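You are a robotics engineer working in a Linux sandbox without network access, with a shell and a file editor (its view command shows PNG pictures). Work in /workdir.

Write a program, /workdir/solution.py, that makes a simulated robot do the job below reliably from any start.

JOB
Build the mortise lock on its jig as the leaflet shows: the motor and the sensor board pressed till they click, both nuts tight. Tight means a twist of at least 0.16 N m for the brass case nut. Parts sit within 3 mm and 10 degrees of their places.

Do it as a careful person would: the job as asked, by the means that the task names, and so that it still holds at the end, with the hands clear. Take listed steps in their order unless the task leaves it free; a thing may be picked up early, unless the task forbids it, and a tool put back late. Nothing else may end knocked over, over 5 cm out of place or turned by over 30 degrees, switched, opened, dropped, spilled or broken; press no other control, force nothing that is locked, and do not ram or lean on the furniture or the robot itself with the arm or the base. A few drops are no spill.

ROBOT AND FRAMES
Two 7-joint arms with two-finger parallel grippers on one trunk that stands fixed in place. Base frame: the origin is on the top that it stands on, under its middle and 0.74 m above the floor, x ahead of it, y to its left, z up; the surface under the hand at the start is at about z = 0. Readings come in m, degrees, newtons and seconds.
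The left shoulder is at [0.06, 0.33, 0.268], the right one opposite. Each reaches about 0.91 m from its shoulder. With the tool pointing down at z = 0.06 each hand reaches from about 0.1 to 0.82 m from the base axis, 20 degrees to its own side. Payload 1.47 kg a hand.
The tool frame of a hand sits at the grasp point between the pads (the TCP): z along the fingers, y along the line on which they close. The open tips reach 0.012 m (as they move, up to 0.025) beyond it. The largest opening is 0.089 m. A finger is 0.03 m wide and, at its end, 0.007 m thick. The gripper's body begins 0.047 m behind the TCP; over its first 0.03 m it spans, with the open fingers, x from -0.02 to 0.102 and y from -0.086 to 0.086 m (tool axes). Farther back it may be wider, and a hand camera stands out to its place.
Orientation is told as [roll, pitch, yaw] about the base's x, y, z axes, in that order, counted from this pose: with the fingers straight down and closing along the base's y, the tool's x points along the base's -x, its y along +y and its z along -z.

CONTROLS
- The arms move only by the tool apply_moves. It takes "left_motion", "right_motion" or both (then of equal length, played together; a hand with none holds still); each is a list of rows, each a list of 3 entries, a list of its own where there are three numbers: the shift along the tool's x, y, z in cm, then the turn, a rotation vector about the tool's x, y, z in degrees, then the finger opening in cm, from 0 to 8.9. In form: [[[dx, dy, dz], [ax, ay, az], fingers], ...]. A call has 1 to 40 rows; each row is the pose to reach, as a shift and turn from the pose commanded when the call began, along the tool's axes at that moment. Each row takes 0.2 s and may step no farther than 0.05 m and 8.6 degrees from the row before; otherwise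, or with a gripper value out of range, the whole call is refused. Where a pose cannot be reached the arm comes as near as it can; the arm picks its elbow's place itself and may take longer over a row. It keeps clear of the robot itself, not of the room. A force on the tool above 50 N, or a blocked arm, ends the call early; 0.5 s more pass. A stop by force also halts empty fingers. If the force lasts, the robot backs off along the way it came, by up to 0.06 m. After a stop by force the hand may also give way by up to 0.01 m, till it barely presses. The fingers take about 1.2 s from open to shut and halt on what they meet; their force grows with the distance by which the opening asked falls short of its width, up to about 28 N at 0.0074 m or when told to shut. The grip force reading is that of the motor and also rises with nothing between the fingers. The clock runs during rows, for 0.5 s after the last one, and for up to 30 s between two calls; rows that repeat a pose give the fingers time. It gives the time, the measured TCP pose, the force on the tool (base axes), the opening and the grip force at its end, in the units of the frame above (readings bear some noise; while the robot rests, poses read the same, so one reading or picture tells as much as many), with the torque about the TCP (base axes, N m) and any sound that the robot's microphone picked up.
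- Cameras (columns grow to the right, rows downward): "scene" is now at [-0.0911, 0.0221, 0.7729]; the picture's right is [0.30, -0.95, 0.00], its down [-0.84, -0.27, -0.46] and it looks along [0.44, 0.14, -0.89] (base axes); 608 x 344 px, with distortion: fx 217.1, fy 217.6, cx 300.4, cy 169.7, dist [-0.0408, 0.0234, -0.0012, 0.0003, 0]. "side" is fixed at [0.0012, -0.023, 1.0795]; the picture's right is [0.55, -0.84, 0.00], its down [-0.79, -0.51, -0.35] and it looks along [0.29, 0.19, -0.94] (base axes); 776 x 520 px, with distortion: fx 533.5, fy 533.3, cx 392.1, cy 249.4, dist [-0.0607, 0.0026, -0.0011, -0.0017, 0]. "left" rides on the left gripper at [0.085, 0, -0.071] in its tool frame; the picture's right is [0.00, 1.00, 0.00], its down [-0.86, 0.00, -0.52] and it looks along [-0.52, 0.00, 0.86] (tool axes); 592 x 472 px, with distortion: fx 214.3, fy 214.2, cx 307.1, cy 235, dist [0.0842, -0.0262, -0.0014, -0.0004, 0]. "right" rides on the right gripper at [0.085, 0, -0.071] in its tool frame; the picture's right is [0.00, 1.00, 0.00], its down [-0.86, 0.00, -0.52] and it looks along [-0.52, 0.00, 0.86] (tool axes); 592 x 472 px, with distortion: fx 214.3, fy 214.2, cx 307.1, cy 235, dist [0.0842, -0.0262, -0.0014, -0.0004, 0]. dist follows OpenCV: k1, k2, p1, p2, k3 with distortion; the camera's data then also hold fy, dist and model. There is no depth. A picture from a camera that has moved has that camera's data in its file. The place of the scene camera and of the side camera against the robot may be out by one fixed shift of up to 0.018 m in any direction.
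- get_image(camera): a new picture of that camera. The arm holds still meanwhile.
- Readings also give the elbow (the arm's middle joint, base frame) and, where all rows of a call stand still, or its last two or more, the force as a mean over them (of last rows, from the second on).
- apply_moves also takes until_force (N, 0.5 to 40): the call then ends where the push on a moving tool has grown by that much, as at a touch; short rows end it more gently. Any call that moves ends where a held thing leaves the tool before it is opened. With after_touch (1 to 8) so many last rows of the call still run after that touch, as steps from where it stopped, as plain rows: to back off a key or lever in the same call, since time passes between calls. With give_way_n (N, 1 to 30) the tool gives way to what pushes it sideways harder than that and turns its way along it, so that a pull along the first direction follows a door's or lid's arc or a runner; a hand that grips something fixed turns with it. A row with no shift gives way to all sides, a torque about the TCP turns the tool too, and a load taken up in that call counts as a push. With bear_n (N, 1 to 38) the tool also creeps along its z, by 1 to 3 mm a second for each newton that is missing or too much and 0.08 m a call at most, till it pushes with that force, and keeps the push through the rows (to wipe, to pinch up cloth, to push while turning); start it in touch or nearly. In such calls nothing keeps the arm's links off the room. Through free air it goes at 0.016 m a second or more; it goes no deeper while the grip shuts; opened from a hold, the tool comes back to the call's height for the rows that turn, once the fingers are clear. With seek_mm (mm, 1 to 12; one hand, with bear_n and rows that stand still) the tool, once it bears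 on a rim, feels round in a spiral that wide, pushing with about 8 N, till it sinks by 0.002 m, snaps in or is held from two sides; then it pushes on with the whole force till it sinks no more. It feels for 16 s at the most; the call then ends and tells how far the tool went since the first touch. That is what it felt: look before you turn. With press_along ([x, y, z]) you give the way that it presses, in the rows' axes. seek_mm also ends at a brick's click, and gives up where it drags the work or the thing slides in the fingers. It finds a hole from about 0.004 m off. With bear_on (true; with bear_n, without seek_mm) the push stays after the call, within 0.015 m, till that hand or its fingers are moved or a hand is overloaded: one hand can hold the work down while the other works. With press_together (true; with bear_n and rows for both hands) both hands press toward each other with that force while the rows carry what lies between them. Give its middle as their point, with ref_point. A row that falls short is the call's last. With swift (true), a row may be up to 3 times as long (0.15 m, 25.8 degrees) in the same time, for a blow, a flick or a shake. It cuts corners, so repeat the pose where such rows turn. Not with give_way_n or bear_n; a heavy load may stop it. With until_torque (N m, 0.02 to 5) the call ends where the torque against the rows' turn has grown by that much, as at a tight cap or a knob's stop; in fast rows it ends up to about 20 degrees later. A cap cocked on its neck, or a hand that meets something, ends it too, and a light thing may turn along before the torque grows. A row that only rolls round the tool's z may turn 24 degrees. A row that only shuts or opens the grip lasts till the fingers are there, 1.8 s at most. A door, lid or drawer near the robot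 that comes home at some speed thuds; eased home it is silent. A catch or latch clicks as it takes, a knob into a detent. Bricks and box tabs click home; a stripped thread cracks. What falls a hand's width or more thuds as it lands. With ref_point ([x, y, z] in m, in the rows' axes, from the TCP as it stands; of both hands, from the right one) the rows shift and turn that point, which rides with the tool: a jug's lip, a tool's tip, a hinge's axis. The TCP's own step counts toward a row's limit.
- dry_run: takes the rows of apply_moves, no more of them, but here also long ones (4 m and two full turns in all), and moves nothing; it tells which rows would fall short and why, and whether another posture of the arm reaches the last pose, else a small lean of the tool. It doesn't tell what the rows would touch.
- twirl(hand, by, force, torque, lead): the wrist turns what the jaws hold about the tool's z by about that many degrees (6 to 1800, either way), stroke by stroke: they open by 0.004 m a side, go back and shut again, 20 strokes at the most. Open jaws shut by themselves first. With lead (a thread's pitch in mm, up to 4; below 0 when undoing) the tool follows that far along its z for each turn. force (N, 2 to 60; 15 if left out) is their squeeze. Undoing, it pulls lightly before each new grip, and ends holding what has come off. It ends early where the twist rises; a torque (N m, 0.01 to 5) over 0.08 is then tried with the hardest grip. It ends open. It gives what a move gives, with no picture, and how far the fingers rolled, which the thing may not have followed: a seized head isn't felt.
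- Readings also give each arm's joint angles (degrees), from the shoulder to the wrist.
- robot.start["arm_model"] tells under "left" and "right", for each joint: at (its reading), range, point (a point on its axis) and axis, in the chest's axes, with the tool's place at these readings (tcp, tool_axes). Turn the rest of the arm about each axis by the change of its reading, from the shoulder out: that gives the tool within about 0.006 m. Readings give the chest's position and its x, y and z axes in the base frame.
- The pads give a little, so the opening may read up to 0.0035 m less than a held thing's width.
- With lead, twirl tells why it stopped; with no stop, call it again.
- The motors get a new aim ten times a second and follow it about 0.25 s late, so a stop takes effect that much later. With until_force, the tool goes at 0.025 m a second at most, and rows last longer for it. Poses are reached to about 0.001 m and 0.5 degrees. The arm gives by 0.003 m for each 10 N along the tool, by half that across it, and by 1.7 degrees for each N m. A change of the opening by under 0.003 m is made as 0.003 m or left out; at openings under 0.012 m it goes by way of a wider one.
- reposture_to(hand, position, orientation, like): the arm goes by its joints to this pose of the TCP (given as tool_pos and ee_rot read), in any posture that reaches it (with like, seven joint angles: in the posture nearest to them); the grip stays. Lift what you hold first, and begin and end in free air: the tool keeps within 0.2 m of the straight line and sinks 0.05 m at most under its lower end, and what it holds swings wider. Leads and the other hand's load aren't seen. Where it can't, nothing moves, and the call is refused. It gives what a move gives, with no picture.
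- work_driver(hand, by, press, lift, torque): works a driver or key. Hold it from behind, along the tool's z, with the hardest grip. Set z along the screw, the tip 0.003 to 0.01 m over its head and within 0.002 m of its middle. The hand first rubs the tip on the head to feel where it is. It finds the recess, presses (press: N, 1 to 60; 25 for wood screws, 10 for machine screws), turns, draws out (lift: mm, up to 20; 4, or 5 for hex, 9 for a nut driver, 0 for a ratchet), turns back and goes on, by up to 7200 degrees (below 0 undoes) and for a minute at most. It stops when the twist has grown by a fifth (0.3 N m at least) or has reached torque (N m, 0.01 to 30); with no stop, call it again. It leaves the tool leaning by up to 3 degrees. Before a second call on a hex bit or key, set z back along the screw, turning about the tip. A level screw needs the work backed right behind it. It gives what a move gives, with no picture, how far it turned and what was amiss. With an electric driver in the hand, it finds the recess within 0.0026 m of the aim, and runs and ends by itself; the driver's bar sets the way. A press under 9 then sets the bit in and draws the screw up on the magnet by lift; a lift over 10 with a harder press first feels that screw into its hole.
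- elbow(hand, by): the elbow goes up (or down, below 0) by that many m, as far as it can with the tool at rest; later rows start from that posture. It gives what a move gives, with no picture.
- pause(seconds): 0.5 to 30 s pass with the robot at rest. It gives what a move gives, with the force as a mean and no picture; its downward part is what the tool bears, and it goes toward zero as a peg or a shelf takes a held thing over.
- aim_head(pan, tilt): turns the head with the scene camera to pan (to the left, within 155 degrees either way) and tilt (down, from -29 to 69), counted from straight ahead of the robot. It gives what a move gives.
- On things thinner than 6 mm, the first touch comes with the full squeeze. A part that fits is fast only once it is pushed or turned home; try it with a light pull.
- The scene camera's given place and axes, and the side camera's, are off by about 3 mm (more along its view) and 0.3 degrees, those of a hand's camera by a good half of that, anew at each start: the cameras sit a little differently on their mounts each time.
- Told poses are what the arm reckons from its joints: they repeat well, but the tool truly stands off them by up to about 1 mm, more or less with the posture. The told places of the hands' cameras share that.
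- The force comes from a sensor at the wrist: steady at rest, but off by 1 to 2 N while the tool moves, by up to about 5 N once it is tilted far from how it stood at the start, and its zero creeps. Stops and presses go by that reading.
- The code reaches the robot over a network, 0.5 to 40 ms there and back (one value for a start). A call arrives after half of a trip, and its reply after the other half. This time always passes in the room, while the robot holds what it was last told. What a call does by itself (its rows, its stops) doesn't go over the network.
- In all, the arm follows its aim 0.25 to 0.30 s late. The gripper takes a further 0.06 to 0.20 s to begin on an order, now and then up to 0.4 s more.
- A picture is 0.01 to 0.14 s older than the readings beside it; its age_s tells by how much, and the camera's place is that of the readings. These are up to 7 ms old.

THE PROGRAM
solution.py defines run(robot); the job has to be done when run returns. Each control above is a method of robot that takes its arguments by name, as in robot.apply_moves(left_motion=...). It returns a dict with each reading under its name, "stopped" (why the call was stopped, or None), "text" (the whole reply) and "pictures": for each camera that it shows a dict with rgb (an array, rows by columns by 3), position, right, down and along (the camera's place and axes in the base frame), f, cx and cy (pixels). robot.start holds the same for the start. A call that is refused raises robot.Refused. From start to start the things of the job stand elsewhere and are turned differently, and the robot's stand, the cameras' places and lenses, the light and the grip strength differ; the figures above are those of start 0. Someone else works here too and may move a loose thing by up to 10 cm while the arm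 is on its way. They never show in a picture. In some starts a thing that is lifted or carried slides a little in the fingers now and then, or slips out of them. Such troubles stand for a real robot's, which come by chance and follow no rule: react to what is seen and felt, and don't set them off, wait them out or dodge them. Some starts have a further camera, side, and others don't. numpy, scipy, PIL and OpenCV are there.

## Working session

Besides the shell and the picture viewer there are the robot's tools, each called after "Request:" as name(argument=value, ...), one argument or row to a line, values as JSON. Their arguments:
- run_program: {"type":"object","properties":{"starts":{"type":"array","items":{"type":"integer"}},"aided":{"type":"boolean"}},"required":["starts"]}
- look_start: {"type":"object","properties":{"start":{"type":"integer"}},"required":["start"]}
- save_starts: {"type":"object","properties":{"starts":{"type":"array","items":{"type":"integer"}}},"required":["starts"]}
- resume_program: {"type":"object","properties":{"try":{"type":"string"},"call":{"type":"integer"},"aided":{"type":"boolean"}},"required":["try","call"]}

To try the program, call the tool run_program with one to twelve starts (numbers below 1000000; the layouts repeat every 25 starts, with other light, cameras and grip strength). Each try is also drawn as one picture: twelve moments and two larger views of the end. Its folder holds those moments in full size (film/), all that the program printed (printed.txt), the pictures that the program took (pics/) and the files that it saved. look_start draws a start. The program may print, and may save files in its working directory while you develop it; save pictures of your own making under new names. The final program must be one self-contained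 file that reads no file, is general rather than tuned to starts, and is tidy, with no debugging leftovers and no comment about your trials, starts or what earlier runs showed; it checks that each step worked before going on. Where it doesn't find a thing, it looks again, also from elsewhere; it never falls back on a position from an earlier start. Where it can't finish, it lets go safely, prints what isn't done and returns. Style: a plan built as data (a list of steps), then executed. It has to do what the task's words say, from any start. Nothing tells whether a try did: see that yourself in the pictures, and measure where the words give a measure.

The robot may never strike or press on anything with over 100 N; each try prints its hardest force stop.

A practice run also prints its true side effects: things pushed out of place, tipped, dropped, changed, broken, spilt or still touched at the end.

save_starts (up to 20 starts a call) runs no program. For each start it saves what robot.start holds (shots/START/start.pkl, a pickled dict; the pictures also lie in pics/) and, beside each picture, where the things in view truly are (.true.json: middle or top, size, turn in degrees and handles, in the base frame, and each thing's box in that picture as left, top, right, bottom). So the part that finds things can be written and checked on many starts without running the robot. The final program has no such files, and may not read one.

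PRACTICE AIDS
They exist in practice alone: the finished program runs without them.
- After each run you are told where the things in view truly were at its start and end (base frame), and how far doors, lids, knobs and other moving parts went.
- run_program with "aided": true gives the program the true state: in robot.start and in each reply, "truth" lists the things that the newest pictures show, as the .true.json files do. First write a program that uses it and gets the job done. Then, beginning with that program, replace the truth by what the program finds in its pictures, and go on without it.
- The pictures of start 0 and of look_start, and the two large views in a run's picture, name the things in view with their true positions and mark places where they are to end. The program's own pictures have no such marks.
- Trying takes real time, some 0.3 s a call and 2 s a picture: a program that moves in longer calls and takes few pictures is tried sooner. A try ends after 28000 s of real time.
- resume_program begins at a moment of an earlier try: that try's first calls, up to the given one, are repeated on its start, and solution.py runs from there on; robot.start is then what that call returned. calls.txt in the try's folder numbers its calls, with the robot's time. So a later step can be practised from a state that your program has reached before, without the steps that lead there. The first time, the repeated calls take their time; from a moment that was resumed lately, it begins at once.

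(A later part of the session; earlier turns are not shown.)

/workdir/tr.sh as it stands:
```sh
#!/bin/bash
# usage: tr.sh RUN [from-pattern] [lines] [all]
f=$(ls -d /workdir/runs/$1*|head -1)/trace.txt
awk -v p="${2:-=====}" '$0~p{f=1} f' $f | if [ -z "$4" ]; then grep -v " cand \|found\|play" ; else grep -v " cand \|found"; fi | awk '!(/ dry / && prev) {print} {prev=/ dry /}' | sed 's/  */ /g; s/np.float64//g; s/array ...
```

```bash
cd /workdir && W=170 ./tr.sh 023_start7 "^.625 " 42 | grep -v " dry "; W=170 ./tr.sh 023_start2 "^.256 " 12 all | grep -v " dry "; ls runs/023_start7/fit_* | tail -16 | head -6;  ls runs/023_start2/fit_*dead*
```

```text
[625 683s] extra apply_moves {'stops so far': '1, the hardest at 50 N'}
[625 683s] DROP sensor board row 1/2 [ 335.7 124.5 63.6 -179.11 3.31] w 0.0
[625 683s] note SETBACK the sensor board slipped in the fingers
[625 683s] ===== 7 sensor board 2 cpu 67
[626 684s] extra apply_moves {'stops so far': '1, the hardest at 50 N'}
[627 686s] extra apply_moves {'stops so far': '1, the hardest at 50 N'}
[629 690s] extra apply_moves {'stops so far': '1, the hardest at 50 N'}
[630 691s] extra elbow {'stops so far': '1, the hardest at 50 N'}
[631 692s] extra apply_moves {'stops so far': '1, the hardest at 50 N'}
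[633 697s] extra apply_moves {'stops so far': '1, the hardest at 50 N'}
[634 698s] extra elbow {'stops so far': '1, the hardest at 50 N'}
[637 701s] extra apply_moves {'stops so far': '1, the hardest at 50 N'}
[638 702s] extra elbow {'stops so far': '1, the hardest at 50 N'}
[641 706s] extra apply_moves {'stops so far': '1, the hardest at 50 N'}
[642 706s] extra elbow {'stops so far': '1, the hardest at 50 N'}
[643 706s] examined sensor board [345.04 124.63 39.68] worth 0.33 m 0.54 s 0.38 c 0.66 sh 1.80 su 0.84 [342.06 128.32 17.33 16.37 -90.96] TRUE [] next [0.2, 0.2]
[644 706s] way left cost 7.06 open 34.9 [ 344.57 122.51 55.56 -178.82 30.25] [ 344.57 122.51 85.56 -178.82 30.25]
[645 738s] extra apply_moves {'stops so far': '1, the hardest at 50 N'}
[648 742s] extra apply_moves {'stops so far': '1, the hardest at 50 N'}
[649 744s] extra elbow {'stops so far': '1, the hardest at 50 N'}
[652 746s] extra apply_moves {'stops so far': '1, the hardest at 50 N'}
[653 746s] see sensor board m 0.34 c 0.35 [338.72 128.68 15.27 24.2 -88.81] d [-2.27 0.6 -2.39 -0.98 8.86 3.35] 
[654 748s] extra apply_moves {'stops so far': '1, the hardest at 50 N'}
[654 748s] note SETBACK the fingers met something over the sensor board
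[654 748s] ===== 7 sensor board 3 cpu 104
[655 750s] extra apply_moves {'stops so far': '1, the hardest at 50 N'}
[656 752s] extra apply_moves {'stops so far': '1, the hardest at 50 N'}
[658 754s] extra apply_moves {'stops so far': '1, the hardest at 50 N'}
[659 755s] extra elbow {'stops so far': '1, the hardest at 50 N'}
[662 758s] extra apply_moves {'stops so far': '1, the hardest at 50 N'}
[663 760s] extra elbow {'stops so far': '1, the hardest at 50 N'}
[666 763s] extra apply_moves {'stops so far': '1, the hardest at 50 N'}
[667 764s] extra elbow {'stops so far': '1, the hardest at 50 N'}
[668 764s] examined sensor board [341.49 127.92 21.66] worth 0.34 m 0.53 s 0.59 c 0.71 sh 1.80 su 0.85 [340.09 127.73 18.44 22.74 -89.88] TRUE [] next [0.23, 0.21]
[669 764s] way left cost 7.87 open 34.9 [333.72 124.65 50.7 179.78 9.25] [333.72 124.65 80.7 179.78 9.25]
[670 795s] extra apply_moves {'stops so far': '1, the hardest at 50 N'}
[673 799s] extra apply_moves {'stops so far': '1, the hardest at 50 N'}
[674 800s] extra elbow {'stops so far': '1, the hardest at 50 N'}
[677 802s] extra apply_moves {'stops so far': '1, the hardest at 50 N'}
[678 802s] see sensor board m 0.55 c 0.81 [339.87 128.69 16.72 21.19 -91.93] d [-0.53 0.56 -1.65 2.63 -2.43 -2.32] 
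[679 804s] extra apply_moves {'stops so far': '1, the hardest at 50 N'}
[679 804s] note SETBACK the fingers met something over the sensor board
[256 275s] examined dead bolt [442.92 340.25 117.5 ] worth 0.47 m 0.63 s 1.29 c 0.99 sh 1.70 su 0.75 [455.14 360.38 6.97 18.34 -5.31] err [-0.14 -0.63 0.18 -0.31 20. ] TR
[257 275s] way left cost 9.41 open 43.8 [467.02 387.74 35.12 -95.05 18.34] [ 335.63 165.93 45.43 -179.99 0. ]
[261 288s] play left 4 [471.5 322.7 66.6 -95.37 18.18] miss [-0.26 0.08 0.25 0.33] F [-0.8 0. -0.1] w 44.0
[264 289s] play left 3 [476.6 388. 64.8 -95.07 18.28] miss [ 0.26 -0.27 0.42 0.05] F [-0.7 -0.1 -0.5] w 44.0
[265 289s] see dead bolt m 0.67 c 0.98 [455.19 359.88 6.59 19.97 -5.57] d [ 0.28 -0.41 -0.46 -0.61 1.62 0.01] err [ 0.14 -1.04 -0.28 -0.57 20. ]
[266 291s] play left 8 {'until_force': 4.0} stopped in row 8 (left hand): the force on the tool changed by as much as was asked; the c [471.4 388.4 43.9 -95.2 19.73] miss
[266 291s] note SETBACK the fingers met something over the dead bolt
[266 291s] ===== 2 dead bolt 2 cpu 36
[267 293s] play left 5 [482.5 387.8 73.9 -95.2 19.73] miss [-0.12 0.19 -0.08 0.06] F [-0.8 -0.1 -0.5] w 44.0
[268 295s] play left 7 [511.7 388.9 154.1 -95.1 19.73] miss [ 0.24 0.28 -0.34 -0.05] F [-0.8 0. -0.6] w 44.0
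[271 298s] play left 4 [457.9 360.3 101.8 -85.6 0.14] miss [ 0.36 -0.22 0.2 -0.1 ] F [-0.7 -0.3 0.3] w 87.6
[274 301s] play left 13 [ 458.1 360.4 101.9 -175.9 0.14] miss [-0.01 -0.44 0.1 0.2 ] F [-0.5 -0.3 0.4] w 87.6
runs/023_start7/fit_15_copper_tumbler.jpg
runs/023_start7/fit_16_sensor_board.jpg
runs/023_start7/fit_17_sensor_board.jpg
runs/023_start7/fit_18_sensor_board.jpg
runs/023_start7/fit_19_sensor_board.jpg
runs/023_start7/fit_20_sensor_board.jpg
runs/023_start2/fit_05_dead_bolt.jpg
runs/023_start2/fit_06_dead_bolt.jpg
runs/023_start2/fit_07_dead_bolt.jpg
runs/023_start2/fit_08_dead_bolt.jpg
runs/023_start2/fit_09_dead_bolt.jpg
runs/023_start2/fit_10_dead_bolt.jpg
runs/023_start2/fit_11_dead_bolt.jpg
runs/023_start2/fit_12_dead_bolt.jpg
runs/023_start2/fit_13_dead_bolt.jpg
runs/023_start2/fit_14_dead_bolt.jpg
runs/023_start2/fit_15_dead_bolt.jpg
```

```bash
cd /workdir && wc -l src/*.py && ls runs | tail -20 && cat src/h_job.py | sed -n 1,520p
```

```text
  202 src/a_geom.py
  142 src/b_edges.py
  112 src/c_models.py
  435 src/d_find.py
  224 src/e_arm.py
  142 src/f_plan.py
  234 src/g_bench.py
  377 src/h_job.py
 1868 total
017_start8
018_start3
018_start4
018_start6
018_start7
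018_start8
019_start0
020_start3
021_start1
021_start3
022_start1
022_start3
022_start5
022_start9
023_start0
023_start2
023_start4
023_start6
023_start7
023_start8


# ---------------------------------------------------------------- carrying out the steps

@dataclass
class Way:
    """How a part is to be taken."""
    cost: float
    arm: Arm
    tool: np.ndarray            # the tool in the part's frame as it lies
    width: float
    opening: float
    squares: bool = False
    turn: float = 0.0           # the part's turn from how it lies to how it is seated, where it is symmetric


def tightness(gap):
    return np.inf if gap < 0.2 else 2.0 / min(gap, 5.0) - 0.4


class Job(Bench):
    """The steps of the plan, each tried anew until its part is found in its seat."""

    def __init__(self, robot):
        super().__init__(robot)
        self.misses = []                # tool poses at which a grip has failed in this step
        self.slides = 0                 # how often its part has seemed to slide in the fingers
        self.tight = False              # whether its part has been screwed tight

    def seat(self, step, turn=0.0):
        return self.jig.pose @ pose(*step.seat, turn)

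    def straddle(self, part, tool, width):
        """The cost of bringing the open fingers down around a part, and the opening for it."""
        tools = [tool @ pose(z=-back) for back in ((2,) if tool[2, 2] < -0.99 else (2, 25, 60))]
        failed = sum(norm(untwist(inv(tool) @ miss) * [1, 1, 1, 0.5, 0.5, 0.5]) < 5 for miss in self.misses)
        return min((tightness(self.room(tools, width + spare, part) - 0.5) + cost + 2 * failed, width + spare)
                   for spare, cost in ((10, 0), (5, 0.6)))

    def ways(self, step, part):
        """The ways in which the hand fits both around the part and into the lock, the best first."""
        grip, ways = step.grip, []
        for rank, tool in grip.tools() if tilt_of(part.pose) < 50 else ():
            rank += 0.3 * (apply(inv(tool), part.shape.centre)[0] < -3)
            takes, sets = [], []
            for turn in np.arange(0, 360, part.period or 15):
                there, here = pose(z=step.drop) @ self.seat(step, turn) @ tool, part.pose @ pose(yaw=turn) @ tool
                sets.append((there, tightness(self.room([there], grip.width + 4, part)), turn))
                takes.append((here, *self.straddle(part, here, grip.width), turn))
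            for arm in self.arms:
                best = [sorted((cost + arm.strain(T), *rest) for T, cost, *rest in options)[:2] for options in (takes, sets)]
                for (cost, opening, turn), (more, seat_turn) in itertools.product(*best):
                    ways.append(Way(rank + cost + more, arm, pose(yaw=turn) @ tool, grip.width, opening,
                                    grip.squares, seat_turn - turn))
        return sorted((way for way in ways if way.cost < np.inf), key=lambda way: way.cost)

    def rough_ways(self, part):
        """Ways to take a part that only serve to move it or to set it upright, the best first."""
        grips = [(cost + best_rest(part, tool, width)[0], tool, width) for cost, tool, width in pinches(part)]
        options = [(cost + arm.strain(part.pose @ tool), arm, tool, width)
                   for cost, tool, width in grips for arm in self.arms]
        ways = []
        for cost, arm, tool, width in sorted((o for o in options if o[0] < np.inf), key=lambda o: o[0]):
            more, opening = self.straddle(part, part.pose @ tool, width)
            if more < np.inf:
                ways.append(Way(cost + more, arm, tool, width, opening))
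            if len(ways) == 60:
                break
        return sorted(ways, key=lambda way: way.cost)

    def choose(self, part, ways, step=None):
        """The first of the ways that the arm can follow, or None."""
        for way in ways[:30]:
            self.take_turn(way.arm)
            here = part.pose @ way.tool
            stops = [aloft(here, 110), raised(here, 30), here, pose(z=30) @ here]
            if step:
                there = self.seat(step, way.turn) @ way.tool
                stops += [raised(there, 60), there]
            if way.arm.reaches(stops):
                trace('way', way, here, stops[-1])
                return way
        return None

    def two_looks(self, arm, tool, rise):
        """Pictures from just before a pose and from straight over it, where the hand ends."""
        near = self.lifted(arm, tool, rise)
        options = (self.lifted(arm, near @ pose(x, y)) for x, y in ((-65, 0), (-20, 50), (-20, -50)))
        far = next((T for T in options if arm.strain(T) < np.inf and arm.reaches([near, T, near])), raised(near, 50))
        return [self.look(arm, far), self.look(arm, near)]

    def take(self, part, way):
        """Looks at a part closely, grips it and lifts it; tells whether it lay as the way was planned for."""
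        arm = way.arm
        self.draw_back(arm, 0, way.opening)
        self.misses.append(part.pose @ way.tool)
        if not self.see(part, self.two_looks(arm, part.pose @ way.tool, 30)):
            self.misses.pop()
            return False
        goal = part.pose @ way.tool
        over = raised(goal, arm.aim[2, 3] - goal[2, 3])
        if (arm.feel(over, raised(goal, 6), step=4) or arm.feel(goal)) and arm.tool[2, 3] > goal[2, 3] + 2.8:
            raise Setback(f'the fingers met something over the {part.name}')
        arm.set_gap(0)
        trace('gripped', arm, way.width)
        if not max(way.width - 4, SHUT) < arm.opening < way.width + 2:
            raise Setback(f'the {part.name} is not rightly between the fingers')
        # The pads centre the part, and square it if it has flat sides.
        slip = untwist(inv(goal) @ arm.tool)
        hold = inv(way.tool @ pose(slip[0], 0, slip[2], 0 if way.squares else slip[5]))
        arm.held, arm.hold, arm.width = part, hold, max(way.width, arm.opening)
        arm.hold = self.see_held(arm, arm.picture(), [0.1, 0.1, 0, 0, 0, 1.5 if part.period else 0]).pose
        rest = arm.aim
        if arm.feel(pose(z=8) @ rest, step=4, force=12):
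            self.let_go(arm)
            raise Setback(f'the {part.name} is stuck')
        self.misses.pop()
        arm.go(self.lifted(arm, pose(z=30) @ rest, gap=10), step=15)
        return True

    @staticmethod
    def see_held(arm, view, prior, reach=4.0, start=None):
        """Fits the held part's pose in the tool's frame; the prior is given in the tool's axes."""
        middle, camera = apply(arm.hold, arm.held.shape.middle) * [0, 0, 1], inv(view.pose) @ view.tool
        fit = fit_edges(arm.held.shape, [view], lambda x: [camera @ about(middle, x) @ arm.hold],
                        np.maximum(prior, 1e-3), reach, start=start)
        fit.pose = about(middle, fit.x) @ arm.hold
        trace('held', arm, view, fit, start)
        return fit

    def watch_hold(self, arm, view):
        """Measures the held part anew; tells whether it has slid in the fingers."""
        spin = bool(arm.held.period)
        fit = self.see_held(arm, view, [0.05, 0.05, 0.05, 0, 0.2, 0.2 * spin])
        starts = [[0, 0, z, 0, pitch, 0] for z in (0, 2.5, 5, 8) for pitch in (0, -10, 10, -20, 20)]
        slid = max((self.see_held(arm, view, [0.2, 0.1, 4, 0, 10, 0.5 * spin], 5, x) for x in starts),
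                   key=lambda f: f.match)
        before, after = (view.pixels(apply(view.tool @ T, arm.held.shape.facets[0])) for T in (arm.hold, slid.pose))
        trace('slid', arm, fit, slid, norm(after - before, axis=1).mean())
        sure = slid.match > 1.15 * fit.match + 0.05 and norm(after - before, axis=1).mean() > 2 and self.slides < 3
        arm.hold = slid.pose if sure else fit.pose
        return sure

    def let_go(self, arm):
        arm.held.pose, arm.held = arm.tool @ arm.hold, None
        arm.set_gap(arm.width + 4.5)
        arm.go(raised(arm.aim, 6), step=3)
        self.draw_back(arm, 26, arm.gap)

    def spots(self, arm):
        """Places of bare mat with room around them, the nearest to the held part first."""
        part, here = arm.held, (arm.aim @ arm.hold)[:2, 3]
        radius = norm(part.shape.points - part.shape.centre, axis=1).max()
        distances = cdist(self.table[:, :2], [arm.base, *COLUMNS.values()])
        spots = self.table[(self.table[:, 2] > radius + 14) & (distances[:, 0] < 560) & (distances.min(1) > 240), :2]
        rings = np.concatenate([disc(0, 0, r) for r in np.linspace(0, 1, 5)])
        for thing in self.known(part):
            points = (spots[:, None] + rings * (radius + (80 if thing.tall else 16))).reshape(-1, 2)
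            spots = spots[thing.clearance(level(points, 1.0)).reshape(-1, len(rings)).min(1) > 4]
        return sorted(spots, key=lambda xy: norm(xy - here))

    def lay_outs(self, arm, step):
        """Poses of the held part on free spots, as upright as may be and easily taken again, each with the tool's."""
        part = arm.held
        _, rest, release = best_rest(part, inv(arm.hold), arm.width)
        for xy in self.spots(arm)[:60:4]:
            options = []
            for turn in range(0, 360, 30):
                part.pose = pose(*xy, 0, turn) @ rest
                tool = pose(*xy, 0, turn) @ release @ inv(arm.hold)
                cost = abs(arm.wrist(tool) - arm.wrist(arm.aim)) / 90 + arm.strain(tool)
                cost += self.straddle(part, tool, arm.width)[0]
                if cost < np.inf and step and part.period:
                    cost += min((way.cost for way in self.ways(step, part)), default=20)
                options.append((cost, part.pose, tool))
            for cost, lying, tool in sorted(options, key=lambda option: option[0]):
                if cost < np.inf and arm.reaches([pose(z=30) @ tool, tool, raised(tool, 30)]):
                    yield lying, tool
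                    break

    def vacant(self, arm, lying):
        """Tells from a picture whether the mat is still bare where the held part is to lie."""
        view, shape = self.look(arm), arm.held.shape
        cover_up(view, view.free, shape.solids, view.tool @ arm.hold, 8)
        spots = apply(lying, shape.facets[0][::10])[:, None, :2] + disc(0, 0, 10, 8)
        uv = view.pixels(level(spots.reshape(-1, 2), 0.0))[None]
        seen = view.look_up(view.free, uv) > 0
        taken = (view.look_up(colour_image(view, 'mat'), uv)[seen] < 0.2).sum() / (seen.sum() + 20)
        trace('vacant', view, uv[seen], taken)
        return taken < 0.1

    def set_down(self, arm, step=None):
        """Lays the held part on the mat; an early touch counts as the mat once it has come at two spots."""
        part, touches = arm.held, []
        for lying, tool in self.lay_outs(arm, step):
            with contextlib.suppress(NoWay):
                self.travel(arm, self.lifted(arm, pose(z=30) @ tool))
                if not self.vacant(arm, lying):
                    continue
                arm.feel(pose(z=25) @ tool, pose(z=6) @ tool, step=4) or arm.feel(pose(z=-1.5) @ tool)
                early = arm.tool[2, 3] - tool[2, 3]
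                trace('laid', arm, early)
                if early < 3 or any(abs(early - touch) < 1.5 for touch in touches):
                    self.let_go(arm)
                    part.lay(lying)
                    return
                touches.append(early)
                arm.go(pose(z=30) @ tool)
        raise Setback(f'there is no place for the {part.name}')

    def height(self, arm):
        """How high the held part is over the floor of the case."""
        return (inv(self.jig.pose) @ arm.tool @ arm.hold)[2, 3]

    def lower(self, step, way):
        """Carries the held part over its seat and feels it down, a little aside each time that it catches."""
        arm, low, (x, y, _) = way.arm, step.seat[2] + step.drop, step.seat

        def tool_for(dx, dy, height):
            return upright(self.jig.pose @ pose(x + dx, y + dy, height, way.turn)) @ inv(arm.hold)

        views = self.two_looks(arm, tool_for(0, 0, low), POST_TOP + 6 - low)
        self.see_jig(views)
        if self.watch_hold(arm, views[-1]):
            self.slides += 1
            tool = tool_for(0, 0, low)
            if (step.finish == 'screw' or norm(split(tool)[2]) > 15 or self.room([tool], arm.width + 4, arm.held) < 0.2
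                    or not arm.reaches([pose(z=30) @ tool, tool])):
                raise Setback(f'the {arm.held.name} has slid too far in the fingers')
        top = max(self.height(arm), POST_TOP + 2)
        for dx, dy in ((0, 0), (0, -0.4), (0.8, 0), (-0.8, 0), (0, -1.0), (0, 0.8), (1.6, -0.3), (-1.6, -0.3)):
            stops = [tool_for(dx, dy, top)]
            if step.shy:
                stops = [tool_for(dx, dy - 1.3, top), tool_for(dx, dy - 1.3, step.shy + 1), tool_for(dx, dy, step.shy)]
            for force in (5, 10):
                touched = arm.feel(*stops, tool_for(dx, dy, low - (0 if step.drop else 2)), force=force)
                trace('lowered', arm, step, touched, untwist(inv(self.jig.pose) @ arm.tool @ arm.hold))
                if self.height(arm) < low + step.proud:
                    return
                stops = []
            top = max(self.height(arm) + 4, (step.shy or 0) + 4)
            arm.go(pose(z=top - self.height(arm)) @ arm.aim)
        raise Setback(f'the {arm.held.name} does not go into its seat')

    def place(self, arm, step, part):
        """Lets the part go in its seat; tells whether it is seen there."""
        self.let_go(arm)
        return self.check(arm, step, part)

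    def press(self, arm, step, part):
        """Presses on the part with the shut fingers, harder and harder, until it clicks."""
        (x, y, _), yaw, _ = split(arm.aim)
        top = hand_pose(x, y, self.seat(step)[2, 3] + part.shape.high[2] + tip_reach(0), yaw)
        self.let_go(arm)
        over = arm.aim
        arm.set_gap(0)
        for _ in range(3):
            if 'snap' not in arm.heard:
                arm.feel(raised(top, 8), step=4) or arm.feel(raised(top, -3))
                trace('note', 'press touch', arm.tool[2, 3] - top[2, 3], arm.force)
                while 'snap' not in arm.heard and arm.force[2] < 46 and arm.aim[2, 3] > top[2, 3] - 22:
                    arm.push(np.clip((48 - arm.force[2]) / 3.3, 0.5, 3))
                    if arm.reply['stopped']:
                        break
                trace('note', 'pressed', arm.tool[2, 3] - top[2, 3], arm.force, arm.heard)
                arm.go(raised(top, 6), over, step=4)
        if 'snap' not in arm.heard:
            raise Setback(f'the {part.name} does not click')
        return True

    def screw(self, arm, step, part):
        """Runs the nut down its post until it is tight; tells whether it is seen down on the cover."""
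        start, turns, rolled = arm.aim, self.height(arm) - step.seat[2], 0.0
        part.pose, arm.held = self.seat(step), None
        while rolled < 360 * (turns + 5):
            stopped = arm.twirl(1800, force=15, torque=NUT_TORQUE, lead=1.0)
            rolled += max(arm.reply['fingers rolled'], 100)
            trace('note', 'twirled', self.height(arm), rolled, stopped, arm.heard)
            if stopped:
                break
            arm.go(pose(z=arm.tool[2, 3] - start[2, 3]) @ start)
        arm.go(raised(arm.aim, 6), step=3)
        if not (stopped and 'torque asked' in stopped):
            raise Setback(f'the {part.name} does not get tight')
        self.tight = True
        return self.check(arm, step, part)

    def check(self, arm, step, part):
        """Tells from two pictures whether a part sits in its seat."""
        self.draw_back(arm, 0, max(arm.gap, 50))
        views = self.glance(arm, [arm.aim, arm.aim @ pose(x=-65)])
        seat = self.seat(step)
        others = [(thing.shape, thing.pose) for thing in (self.jig, *self.fitted)]
        fit = fit_pose(part.shape.behind(seat, others), views, seat, [1, 1, 1, 2, 2, 3 if part.period else 0], 5)
        trace('check', step, part, views, fit, untwist(inv(self.jig.pose) @ fit.pose))
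        part.pose = fit.pose
        if fit.match > 0.3 and self.seated(step, part):
            return True
        part.lose()
        return False

    def seated(self, step, part):
        return part.alike(part.pose, self.seat(step), 2.7, 8)

    def attempt(self, step, part):
        """Brings a part a stage nearer to its seat; tells whether it sits there."""
        if part.pose is None:
            self.hunt(part, [self.seat(step)])
            if self.seated(step, part) and (step.finish == 'place' or self.tight):
                return True
        way = self.choose(part, self.ways(step, part), step)
        if way is None:
            way = self.choose(part, self.rough_ways(part))
            if way is None:
                raise Setback(f'there is no way to take the {part.name}')
            if self.take(part, way):
                self.set_down(way.arm, step)
            return False
        if not self.take(part, way):
            return False
        way.arm.heard = ''
        self.lower(step, way)
        return getattr(self, step.finish)(way.arm, step, part)

    def recover(self, step=None):
        """Draws the working hand back into free air, and lays down what it still holds."""
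        arm = self.working
        if arm.held and arm.opening < SHUT:
            arm.held.pose, arm.held = arm.tool @ arm.hold, None
        if arm.held:
            arm.width = arm.opening
        elif arm.gap == 0:
            arm.set_gap(arm.opening + 5)
        arm.go(self.lifted(arm, arm.aim, 30), step=8)
        if arm.held:
            self.set_down(arm, step)
            return True
        return False

    def build(self, step):
        """Fits the step's part; after a setback the part is looked for anew, unless it was in the hand."""
        part = next(t for t in self.things if t.name == step.part and t not in self.fitted)
        self.misses, self.slides, self.tight, trouble = [], 0, False, None
        for attempt in range(16):
            trace('step', self, step, attempt)
            try:
                if trouble and not self.recover(step):
                    part.lose()
                trouble = None
                if self.attempt(step, part):
                    self.fitted[part], part.pose = pose(*step.seat), self.seat(step)
                    return
            except (Setback, self.robot.Refused) as setback:
                trace('note', 'SETBACK', setback)
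                trouble = setback
        raise Setback(trouble or f'the {part.name} does not stay in its seat')

    def withdraw(self):
        """Empties the working hand and parks it."""
        for _ in range(3):
            with contextlib.suppress(Setback, self.robot.Refused):
                self.recover()
                self.travel(self.working, PARKED[self.working.side])
                return


def run(robot):
    job, steps = Job(robot), list(PLAN)
    try:
        job.survey()
        while steps:
            job.build(steps[0])
            steps.pop(0)
    except (Setback, robot.Refused) as setback:
        print(f'Stopped because {setback}. Not fitted: {", ".join(step.part for step in steps)}.')
    if job.working:
        job.withdraw()
```

```bash
cd /workdir && cat src/a_geom.py src/b_edges.py src/c_models.py
```

```text
import contextlib
import functools
import itertools
from dataclasses import dataclass, field

import cv2
import numpy as np
from scipy import ndimage
from scipy.spatial import ConvexHull, KDTree
from scipy.spatial.distance import cdist
from scipy.spatial.transform import Rotation


# ---------------------------------------------------------------- poses (mm, degrees)

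def pose(x=0.0, y=0.0, z=0.0, yaw=0.0):
    return twist([x, y, z, 0.0, 0.0, yaw])


def twist(v):
    """The pose with shift v[:3] and rotation vector v[3:]."""
    T = np.eye(4)
    T[:3, :3] = cv2.Rodrigues(np.radians(np.array(v[3:6], float)))[0]
    T[:3, 3] = v[:3]
    return T


def about(point, v):
    """A twist whose rotation turns about a point."""
    return pose(*point) @ twist(v) @ pose(*-point)


def untwist(T):
    return np.r_[T[:3, 3], Rotation.from_matrix(T[:3, :3]).as_rotvec(degrees=True)]


def inv(T):
    I = np.eye(4)
    I[:3, :3] = T[:3, :3].T
    I[:3, 3] = -T[:3, :3].T @ T[:3, 3]
    return I


def apply(T, points):
    return np.asarray(points, float) @ T[:3, :3].T + T[:3, 3]


def wrap(angle, period=360.0):
    return (angle + period / 2) % period - period / 2


def yaw_of(T):
    return np.degrees(np.arctan2(T[1, 0], T[0, 0]))


def tilt_of(T):
    return np.degrees(np.arccos(np.clip(T[2, 2], -1, 1)))


def upright(T):
    return pose(*T[:3, 3], yaw_of(T))


norm = np.linalg.norm


# ---------------------------------------------------------------- shapes

def rect(x0, x1, y0, y1):
    return np.array([[x0, y0], [x1, y0], [x1, y1], [x0, y1]], float)


def rounded(x0, x1, y0, y1, r):
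    corners = rect(x0 + r, x1 - r, y0 + r, y1 - r)
    arcs = np.radians(180 + 90 * np.arange(4)[:, None] + np.array([0, 22.5, 45, 67.5, 90]))
    return (corners[:, None] + r * np.stack([np.cos(arcs), np.sin(arcs)], -1)).reshape(-1, 2)


def disc(x, y, r, n=24):
    a = np.arange(n) * 2 * np.pi / n
    return np.array([x, y]) + r * (1 + np.pi ** 2 / (3 * n * n)) * np.c_[np.cos(a), np.sin(a)]


def level(outline, z):
    return np.c_[outline, np.full(len(outline), z)]


def prism(outline, z0, z1):
    return np.r_[level(outline, z0), level(outline, z1)]


def box(x0, x1, y0, y1, z0, z1):
    return prism(rect(x0, x1, y0, y1), z0, z1)


@dataclass
class Piece:
    """A convex solid, or a flat marking or hole (points in order, anticlockwise from above)."""
    points: np.ndarray
    colour: str = ''
    edges: str = 'all'          # which edges show: all, outline, top or none
    shade: int = 0              # -1 darker than what surrounds it, +1 lighter, 0 either
    flat: bool = False


class Shape:
    """A rigid thing made of pieces, with the edges that a camera can see on it."""

    def __init__(self, pieces):
        self.pieces = pieces
        self.points = np.concatenate([p.points for p in pieces])
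        self.low, self.high = self.points.min(0), self.points.max(0)
        self.middle = (self.low + self.high) / 2
        self.solids = [p for p in pieces if not p.flat]
        self.planes, rows, first = [], [], 0
        for piece in pieces:
            for i, j, n1, n2 in self._rim(piece) if piece.flat else self._hull(piece):
                top = min(piece.points[[i, j], 2]) > piece.points[:, 2].max() - 1e-6
                if piece.edges == 'none' or (piece.edges == 'top' and not top):
                    continue
                crease = piece.flat or (piece.edges != 'outline' and n1 @ n2 < 0.88)
                rows.append((first + i, first + j, n1, n2, crease, piece.shade, piece.points.mean(0)))
            first += len(piece.points)
        self.i, self.j, self.n1, self.n2, self.crease, self.shade, self.inside = map(np.array, zip(*rows))

    @staticmethod
    def _rim(piece):
        n = len(piece.points)
        up = np.cross(piece.points, np.roll(piece.points, -1, 0)).sum(0)
        return [(i, (i + 1) % n, up / norm(up), up / norm(up)) for i in range(n)]

    def _hull(self, piece):
        hull = ConvexHull(piece.points)
        self.planes.append(np.unique(hull.equations.round(5), axis=0))
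        normals, edges = hull.equations[:, :3], []
        for f, (corners, beside) in enumerate(zip(hull.simplices, hull.neighbors)):
            for k, g in enumerate(beside):
                if g > f and normals[f] @ normals[g] < 0.9999:
                    edges.append((*np.delete(corners, k), normals[f], normals[g]))
        return edges

    def centre(self):
        volumes = [ConvexHull(p.points).volume for p in self.solids]
        return np.average([p.points.mean(0) for p in self.solids], 0, volumes)

    def facets(self):
        """Points all over the solids' faces, with their normals and colours."""
        step, rows = 1 + (self.high - self.low).max() / 100, []
        for index, piece in enumerate(self.solids):
            hull = ConvexHull(piece.points)
            for (a, b, c), plane in zip(piece.points[hull.simplices], hull.equations):
                count = int(max(norm(b - a), norm(c - b), norm(a - c)) / step) + 1
                i, j = np.tril_indices(count + 1)
                points = a + (np.outer(i, b - a) + np.outer(j, c - b)) / count
                rows.append(np.c_[points, np.tile([*plane[:3], index], (len(points), 1))])
        rows = np.concatenate(rows)
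        rows = rows[np.unique(np.round(rows[:, :3] / step), axis=0, return_index=True)[1]]
        return rows[:, :3], rows[:, 3:6], np.array([p.colour for p in self.solids])[rows[:, 6].astype(int)]

    def rests(self):
        """The poses in which it lies steadily on the table, with its centre over the origin; upright first."""
        points = np.concatenate([p.points for p in self.solids])
        planes = np.unique(ConvexHull(points).equations.round(5), axis=0)
        rests = [pose(*-self.centre[:2])]
        for plane in planes[planes[:, 2] > -0.999]:
            rest = np.eye(4)
            rest[:3, :3] = Rotation.align_vectors([[0, 0, -1]], [plane[:3]])[0].as_matrix()
            rest[:3, 3] = *-apply(rest, self.centre)[:2], -plane[3]
            lying = apply(rest, points)
            if ConvexHull(lying[lying[:, 2] < 0.05, :2]).equations[:, 2].max() < -0.5:
                rests.append(rest)
        return np.array(rests)

    def behind(self, placement, things):
        """This shape with other things as cover, which hide its edges and show none."""
        return Shape(self.pieces + [Piece(apply(inv(placement) @ T, piece.points), edges='none')
                                    for shape, T in things for piece in shape.solids])

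    def hides(self, eye, points):
        """Which points lie behind one of the solids, seen from the eye."""
        rays = points - eye
        reach = 1 - 0.15 / norm(rays, axis=1)
        hidden = np.zeros(len(points), bool)
        for planes in self.planes:
            rate = rays @ planes[:, :3].T
            rate[np.abs(rate) < 1e-9] = 1e-9
            at = -(planes[:, :3] @ eye + planes[:, 3] + 0.08) / rate
            enter = np.where(rate < 0, at, 0).max(1)
            hidden |= enter < np.minimum(np.where(rate > 0, at, 1).min(1), reach)
        return hidden

    def clearance(self, points, up):
        """About how far points lie outside the solids; upright ones are taken to reach down to the table."""
        gaps = np.full(len(points), np.inf)
        near = np.maximum(self.low - points, points - self.high).max(1) < 50
        if near.any():
            walls = [planes[planes[:, :3] @ up > (-0.1 if up[2] > 0.99 else -2)] for planes in self.planes]
            gaps[near] = np.min([(w[:, :3] @ points[near].T + w[:, 3:]).max(0) for w in walls], 0)
        return gaps


# ---------------------------------------------------------------- pictures and edge fitting

class View:
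    """A picture with its lens, the camera's pose and a mask of the pixels worth using."""

    def __init__(self, picture):
        self.rgb = np.asarray(picture['rgb'])[:, :, :3].astype(np.float32)
        self.height, self.width = self.rgb.shape[:2]
        self.focal = np.array([picture['f'], picture.get('fy', picture['f'])], float)
        self.centre = np.array([picture['cx'], picture['cy']], float)
        self.dist = np.array(picture.get('dist', np.zeros(5)), float)
        u, _, vt = np.linalg.svd(np.array([picture[k] for k in ('right', 'down', 'along')], float).T)
        self.told = np.eye(4)
        self.told[:3, :3] = u @ vt
        self.told[:3, 3] = 1000 * np.asarray(picture['position'], float)
        self.pose = self.told
        self.free = np.ones((self.height, self.width), np.uint8)
        self.colours = {}

    def project(self, points):
        """Pixels of points in the camera's frame; the lens is taken as linear far outside the picture."""
        xy = points[..., :2] / np.maximum(points[..., 2:], 5.0)
        x, y = xy[..., 0], xy[..., 1]
        k1, k2, p1, p2, k3 = self.dist
        r2 = np.minimum(x * x + y * y, 3.0)
        radial = 1 + r2 * (k1 + r2 * (k2 + r2 * k3))
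        a, b = np.clip(x, -2, 2), np.clip(y, -2, 2)
        bent = np.stack([x * radial + 2 * p1 * a * b + p2 * (r2 + 2 * a * a),
                         y * radial + p1 * (r2 + 2 * b * b) + 2 * p2 * a * b], -1)
        return bent * self.focal + self.centre

    def pixels(self, points):
        return self.project(apply(inv(self.pose), points))

    def look_up(self, image, uv, border=cv2.BORDER_CONSTANT):
        uv = uv.astype(np.float32)
        how = cv2.INTER_NEAREST if image.dtype == np.uint8 else cv2.INTER_LINEAR
        return cv2.remap(image, uv[..., 0], uv[..., 1], how, borderMode=border)


class Sites:
    """Short stretches of a shape's visible edges, each with the colour steps found across it."""
    STEP = 0.5

    def __init__(self, view, shape, to_camera, reach, free=None, spacing=5.0):
        self.view, self.shape = view, shape
        eye = inv(to_camera)[:3, 3]
        a, b = shape.points[shape.i], shape.points[shape.j]
        front1, front2 = (((eye - a) * n).sum(1) > 0 for n in (shape.n1, shape.n2))
        seen = np.flatnonzero((front1 != front2) | (shape.crease & front1))
        span = norm(view.project(apply(to_camera, a[seen])) - view.project(apply(to_camera, b[seen])), axis=1)
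        count = np.clip(np.round(span / spacing), 1, 150).astype(int)
        edge = np.repeat(seen, count)
        share = np.repeat(1.0 / count, count)
        t = (np.arange(len(edge)) - np.repeat(np.cumsum(count) - count, count) + 0.5) * share
        run = b[edge] - a[edge]
        points = a[edge] + run * t[:, None]
        uv = view.project(apply(to_camera, points))
        along = view.project(apply(to_camera, points + run * share[:, None] / 2)) - uv
        length = 2 * norm(along, axis=1)
        normal = np.c_[along[:, 1], -along[:, 0]] * 2 / np.maximum(length, 1e-6)[:, None]
        inward = view.project(apply(to_camera, points + 0.05 * (shape.inside[edge] - points))) - uv
        normal *= np.where((inward * normal).sum(1) > 0, -1, 1)[:, None]
        keep = (length > 0.3) & (length < 4 * spacing) & (apply(to_camera, points)[:, 2] > 20)
        if len(edge):
            across = uv[:, None] + normal[:, None] * np.array([-2.0, 0.0, 2.0])[:, None]
            keep &= view.look_up(view.free if free is None else free, across).all(1)
            keep[keep] = ~shape.hides(eye, points[keep])
        self.edge, self.t, self.points = edge[keep], t[keep], points[keep]
        self.uv, self.normal, self.length = uv[keep], normal[keep], length[keep]
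        self.offset = self.strength = np.zeros((0, 3))
        if keep.any():
            self._measure(along[keep], reach)

    def _measure(self, along, reach):
        steps = np.arange(-reach - 1.5, reach + 1.6, self.STEP)
        line = self.uv[:, None] + self.normal[:, None] * steps[:, None]
        profile = np.mean([self.view.look_up(self.view.rgb, line + along[:, None] * k, cv2.BORDER_REPLICATE)
                           for k in (-0.72, -0.24, 0.24, 0.72)], 0)
        slope = ndimage.gaussian_filter1d(profile, 1.0, axis=1, order=1, mode='nearest') / self.STEP
        size = norm(slope, axis=2)
        left, middle, right = size[:, :-2], size[:, 1:-1], size[:, 2:]
        shade = self.shape.shade[self.edge][:, None]
        peak = (middle > left) & (middle >= right) & (slope[:, 1:-1].sum(2) * shade <= 0)
        offset = steps[1:-1] + self.STEP * 0.5 * (right - left) / np.maximum(2 * middle - left - right, 1e-6)
        height = np.where(peak & (np.abs(offset) <= reach), middle, 0)
        best = np.argsort(-height, axis=1)[:, :3]
        height = np.take_along_axis(height, best, 1)
        self.offset = np.where(height > 0, np.take_along_axis(offset, best, 1), 0)
        faint = np.clip(3 + 0.09 * profile.mean((1, 2)), 5, 12)[:, None]
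        self.strength = height ** 2 / (height ** 2 + faint ** 2) * np.sqrt(height / (height[:, :1] + 1e-6))

    def shift(self, to_camera):
        """How far each site moves across its edge when the shape stands at this pose."""
        return ((self.view.project(apply(to_camera, self.points)) - self.uv) * self.normal).sum(1)


@dataclass
class Fit:
    x: np.ndarray = None
    match: float = 0.0          # share of the visible edge length that lies on a colour step
    length: float = 0.0         # visible edge length, pixels
    pose: np.ndarray = None
    worth: float = 0.0          # the match, weighed by how well the colours agree


def fit_edges(shape, views, to_cameras, prior, reach=4.0, masks=None, start=None):
    """Finds the x, of about the prior's size, for which to_cameras(x) lays the edges onto the pictures."""
    prior = np.asarray(prior, float)
    x = np.zeros(len(prior)) if start is None else np.array(start, float)
    masks = masks or [None] * len(views)
    for width in ([reach] if reach > 3 else []) + [3.0, 2.0]:
        base, at = x.copy(), to_cameras(x)
        sites = [Sites(v, shape, T, width, m) for v, T, m in zip(views, at, masks)]
        length = np.concatenate([s.length for s in sites])
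        if length.sum() < 10:
            return Fit(x)
        offset = np.concatenate([s.offset for s in sites])
        strength = np.concatenate([s.strength for s in sites])
        J = np.stack([np.concatenate([s.shift(T) for s, T in zip(sites, to_cameras(x + d))]) / 0.02
                      for d in 0.02 * np.eye(len(x))], 1)
        for sigma in np.geomspace(width / 2, 0.55, 8):
            miss = offset - (J @ (x - base))[:, None]
            like = strength * np.exp(-0.5 * (miss / sigma) ** 2)
            share = like / (like.sum(1, keepdims=True) + 0.25)
            weight = length / 5.0 / sigma ** 2
            H = (J.T * weight * share.sum(1)) @ J + np.diag(prior ** -2)
            x = x + np.linalg.solve(H, J.T @ (weight * (share * miss).sum(1)) - x / prior ** 2)
    miss = offset - (J @ (x - base))[:, None]
    match = (strength * np.exp(-0.5 * (miss / 0.7) ** 2)).max(1) @ length / length.sum()
    return Fit(x, match, length.sum())


def fit_pose(shape, views, guess, prior, reach=4.0, masks=None):
    """Refines a pose in the base frame; the prior gives six sizes along and about the base's axes."""
    middle, cameras = apply(guess, shape.middle), [inv(v.pose) for v in views]
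    fit = fit_edges(shape, views, lambda x: [C @ about(middle, x) @ guess for C in cameras],
                    np.maximum(prior, 1e-3), reach, masks)
    fit.pose = about(middle, fit.x) @ guess
    return fit


# ---------------------------------------------------------------- the things on the table

def block(x0, x1, y0, y1, z0, z1, colour='', **how):
    return Piece(box(x0, x1, y0, y1, z0, z1), colour, **how)


def drum(r, z0, z1, colour):
    return Piece(prism(disc(0, 0, r), z0, z1), colour)


def roller(r, y0, y1, z, colour):
    return Piece(np.array([[a, y, b] for y in (y0, y1) for a, b in disc(0, z, r, 16)]), colour, 'outline')


def pin(x, y, r, z0, z1):
    return Piece(np.r_[prism(disc(x, y, r, 12), z0, z1 - 1.2), level(disc(x, y, r - 1, 12), z1)], 'steel', 'outline')


def patch(outline, z, colour='', shade=0):
    return Piece(level(outline, z), colour, shade=shade, flat=True)


def hole(x, y, r, z, shade=-1):
    return patch(disc(x, y, r, 16), z, shade=shade)


def through(*mouths):
    """Holes with their other mouths, in the underside."""
    return [*mouths] + [patch(mouth.points[::-1, :2], 0, shade=mouth.shade) for mouth in mouths]


def rail(x0, x1, y0, y1, height=4.9):
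    """A low wall with a ridge along its longer side."""
    dx, dy = (1, 0) if x1 - x0 < y1 - y0 else (0, 1)
    ridge = level(rect(x0 + dx, x1 - dx, y0 + dy, y1 - dy), height)
    return Piece(np.r_[box(x0, x1, y0, y1, 0, height - 1.2), ridge], 'black', 'outline', -1)


def tumbler(colour, tab):
    return [block(-10.8, 10.8, -23.8, 23.8, 0, 3.8, colour), block(-15.1, -10.8, tab - 4.2, tab + 4.2, 0, 3.8, colour),
            *through(hole(0, -16, 3.7, 3.8, 0), hole(0, 12, 4.7, 3.8, 0))]


def gear(r, colour):
    return [drum(r, 0, 10.1, colour), drum(6.9, 10.1, 16, colour), *through(hole(0, 0, 2.9, 16))]


# The jig's frame: origin on the middle of the case's floor, y toward the faceplate.
FLOOR = 15.0
FACEPLATE, FACEPLATE_TOP = 48.8, 23.0
POSTS, POST_TOP = ((-36, 35), (29, -38)), 31.0
SOCKET = (120.5, -17.3)         # where the bar stands on the tray
RING, TUMBLER_PIN, SMALL_PIN, LARGE_PIN = (-36, -1), (4, -21), (62, 14), (46, -11)

JIG = (
    [Piece(prism(rounded(-134.6, 134.6, -68.5, 70.7, 6), -FLOOR, -3.4), 'orange'),
     block(-99.8, 99.8, -48.7, FACEPLATE, -3.4, 0, 'grey', edges='top'),
     block(-119.4, 119.4, FACEPLATE, 51.5, -3.4, FACEPLATE_TOP, 'steel', edges='top'),
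     patch(rect(-40.2, 40.2, -66.3, -54.1), -3.2, 'white', 1),
     Piece(np.r_[prism(disc(*RING, 15.5), 0, 3.5), level(disc(*RING, 14.5), 4.7)], 'black', 'outline', -1),
     rail(-79.5, -60.5, -44.5, -41.6, 8.5), rail(34, 58, 29.5, 32.5), rail(70, 88, -42.4, -39.5),
     pin(-54, 6.8, 2.5, 0, 14.4), pin(*TUMBLER_PIN, 3, 0, 19.2)]
    + [pin(x, y, 2.5, 0, 18.3) for x, y in (SMALL_PIN, LARGE_PIN)]
    + [pin(x, y, 2.9, 0, POST_TOP) for x, y in POSTS]
    + [rail(x - 1.46, x + 1.46, y0, y1) for x, y0, y1 in (
        (-84, 30, FACEPLATE), (-56, 30, FACEPLATE), (-78, -41.6, 4.9), (-62, -41.6, 4.9),
        (-15, 28, FACEPLATE), (23, 28, FACEPLATE), (29.1, 33.1, FACEPLATE), (62.9, 33.1, FACEPLATE),
        (67.1, -34.9, -9.1), (90.9, -34.9, -9.1))]
    + [block(x - 8, x + 8, y0, y1, -3.4, 14.4, 'white') for x in (-111.9, 111.9) for y0, y1 in ((36.9, 48.7), (53, 61.8))]
    + [Piece(np.array([[a, 48.7, 0.3], [b, 48.7, 0.3], [b, 48.7, 15.5], [a, 48.7, 15.5]]), shade=-1, flat=True)
       for a, b in ((-82.5, -57.5), (-13.5, 21.5))])

SHAPES = {name: Shape(pieces) for name, pieces in {
    'jig': JIG,
    'spring': [roller(5.4, -12.7, 12.7, 5.5, 'red')],
    'latch bolt': [Piece(np.r_[box(-12, 12, 10.9, 31.1, 0, 2), level(rect(-12, 12, 10.9, 19), 14)], 'brass'),
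                   block(-5.9, 5.9, -31.1, 10.9, 0, 9.2, 'brass'), block(-5.9, 5.9, -31.1, -23.9, 9.2, 16.6, 'brass')],
    'dead bolt': [block(-16.9, 16.9, 22.4, 44, 0, 13.4, 'steel'), block(-12.9, 12.9, -44, 22.4, 0, 3.6, 'steel'),
                  pin(0, 2.9, 2.9, 3.6, 17.3),
                  *through(patch(np.r_[disc(0, -25.2, 3.4, 16)[:9], disc(0, -35.8, 3.4, 16)[np.r_[8:16, 0]]], 3.6))],
    'follower': [drum(12.15, 0, 18.8, 'bronze'), block(-39, -11.7, -3.6, 3.6, 11.2, 17.6, 'bronze'),
                 *through(patch(rect(-4.35, 4.35, -4.35, 4.35), 18.8, shade=-1))],
    'brass tumbler': tumbler('brass', 18.7),
    'blue tumbler': tumbler('blue', 6.6),
    'copper tumbler': tumbler('orange', -5.6),
    'sensor board': [block(-13.5, 13.5, -5, 5, 0, 1.9, 'green', edges='none'),
                     block(-14.9, 14.9, -7, 7, 1.9, 4.9, 'green', edges='outline'),
                     block(-7.1, 13, -4.9, 4.9, 4.9, 14.1, 'black'), block(-12.2, -7.1, -3, 3, 6.9, 13.6, 'red')],
    'motor': [Piece(np.r_[prism(rounded(-9.7, 9.7, -31.2, -9, 3), 0, 13), level(rounded(-9, 9, -29.8, -10.7, 2), 14.9)], 'steel'),
              block(-10, 10, -9, 7.1, 0, 14.7, 'white'), roller(2.5, 7.1, 31.6, 8.5, 'brass')],
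    'black gear': gear(11.9, 'black'),
    'white gear': gear(17, 'white'),
    'sleeve': [drum(6.45, 0, 20, 'yellow'), *through(hole(0, 0, 3.5, 20))],
    'cover': [block(-100, 100, -49, 48.3, 0, 18.5, 'grey'),
              Piece(np.r_[prism(rounded(-8.7, 16.8, -20.7, 18.8, 5), 18.5, 26.8),
                          level(rounded(-7.2, 15.3, -19.2, 17.3, 3.5), 28.3)], 'grey'),
              patch(rect(43, 89.2, 1.9, 24.2), 18.5, 'white', 1), hole(*RING, 7.5, 18.5, 0)]
             + [hole(x, y, 3.8, 18.5, 0) for x, y in POSTS],
    'nut': [drum(11.9, 3.5, 18, 'brass'), drum(7.8, 0, 3.5, 'brass'), *through(hole(0, 0, 3, 18))],
    'bar': [block(-4, 4, -4, 4, 0, 64, 'black')],
    'tray': [Piece(prism(rounded(-135.5, 135.5, -37.7, 37.7, 5), 0, 8), 'white', 'outline')],
    'socket': [block(-9.7, 9.7, -9.7, 9.7, 0, 24, 'white')],
    'pedestal': [block(-7, 7, -21, 21, 0, 16, 'white')],
    'leaflet': [Piece(np.array([[x, y, z] for x in (-210.5, 210.5)
                                for y, z in ((-98, 0), (-100.3, 4), (46, 258), (98, 0))], float), 'print')],
    'large carton': [block(-130, 130, -78, 78, 0, 106, 'card')],
    'small carton': [block(-80, 80, -60, 60, 0, 85, 'card')],
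    'column': [drum(63.6, 0, 8, ''), drum(47.7, 8, 200, '')],
    'pole': [drum(52, 0, 700, '')],
}.items()}
```

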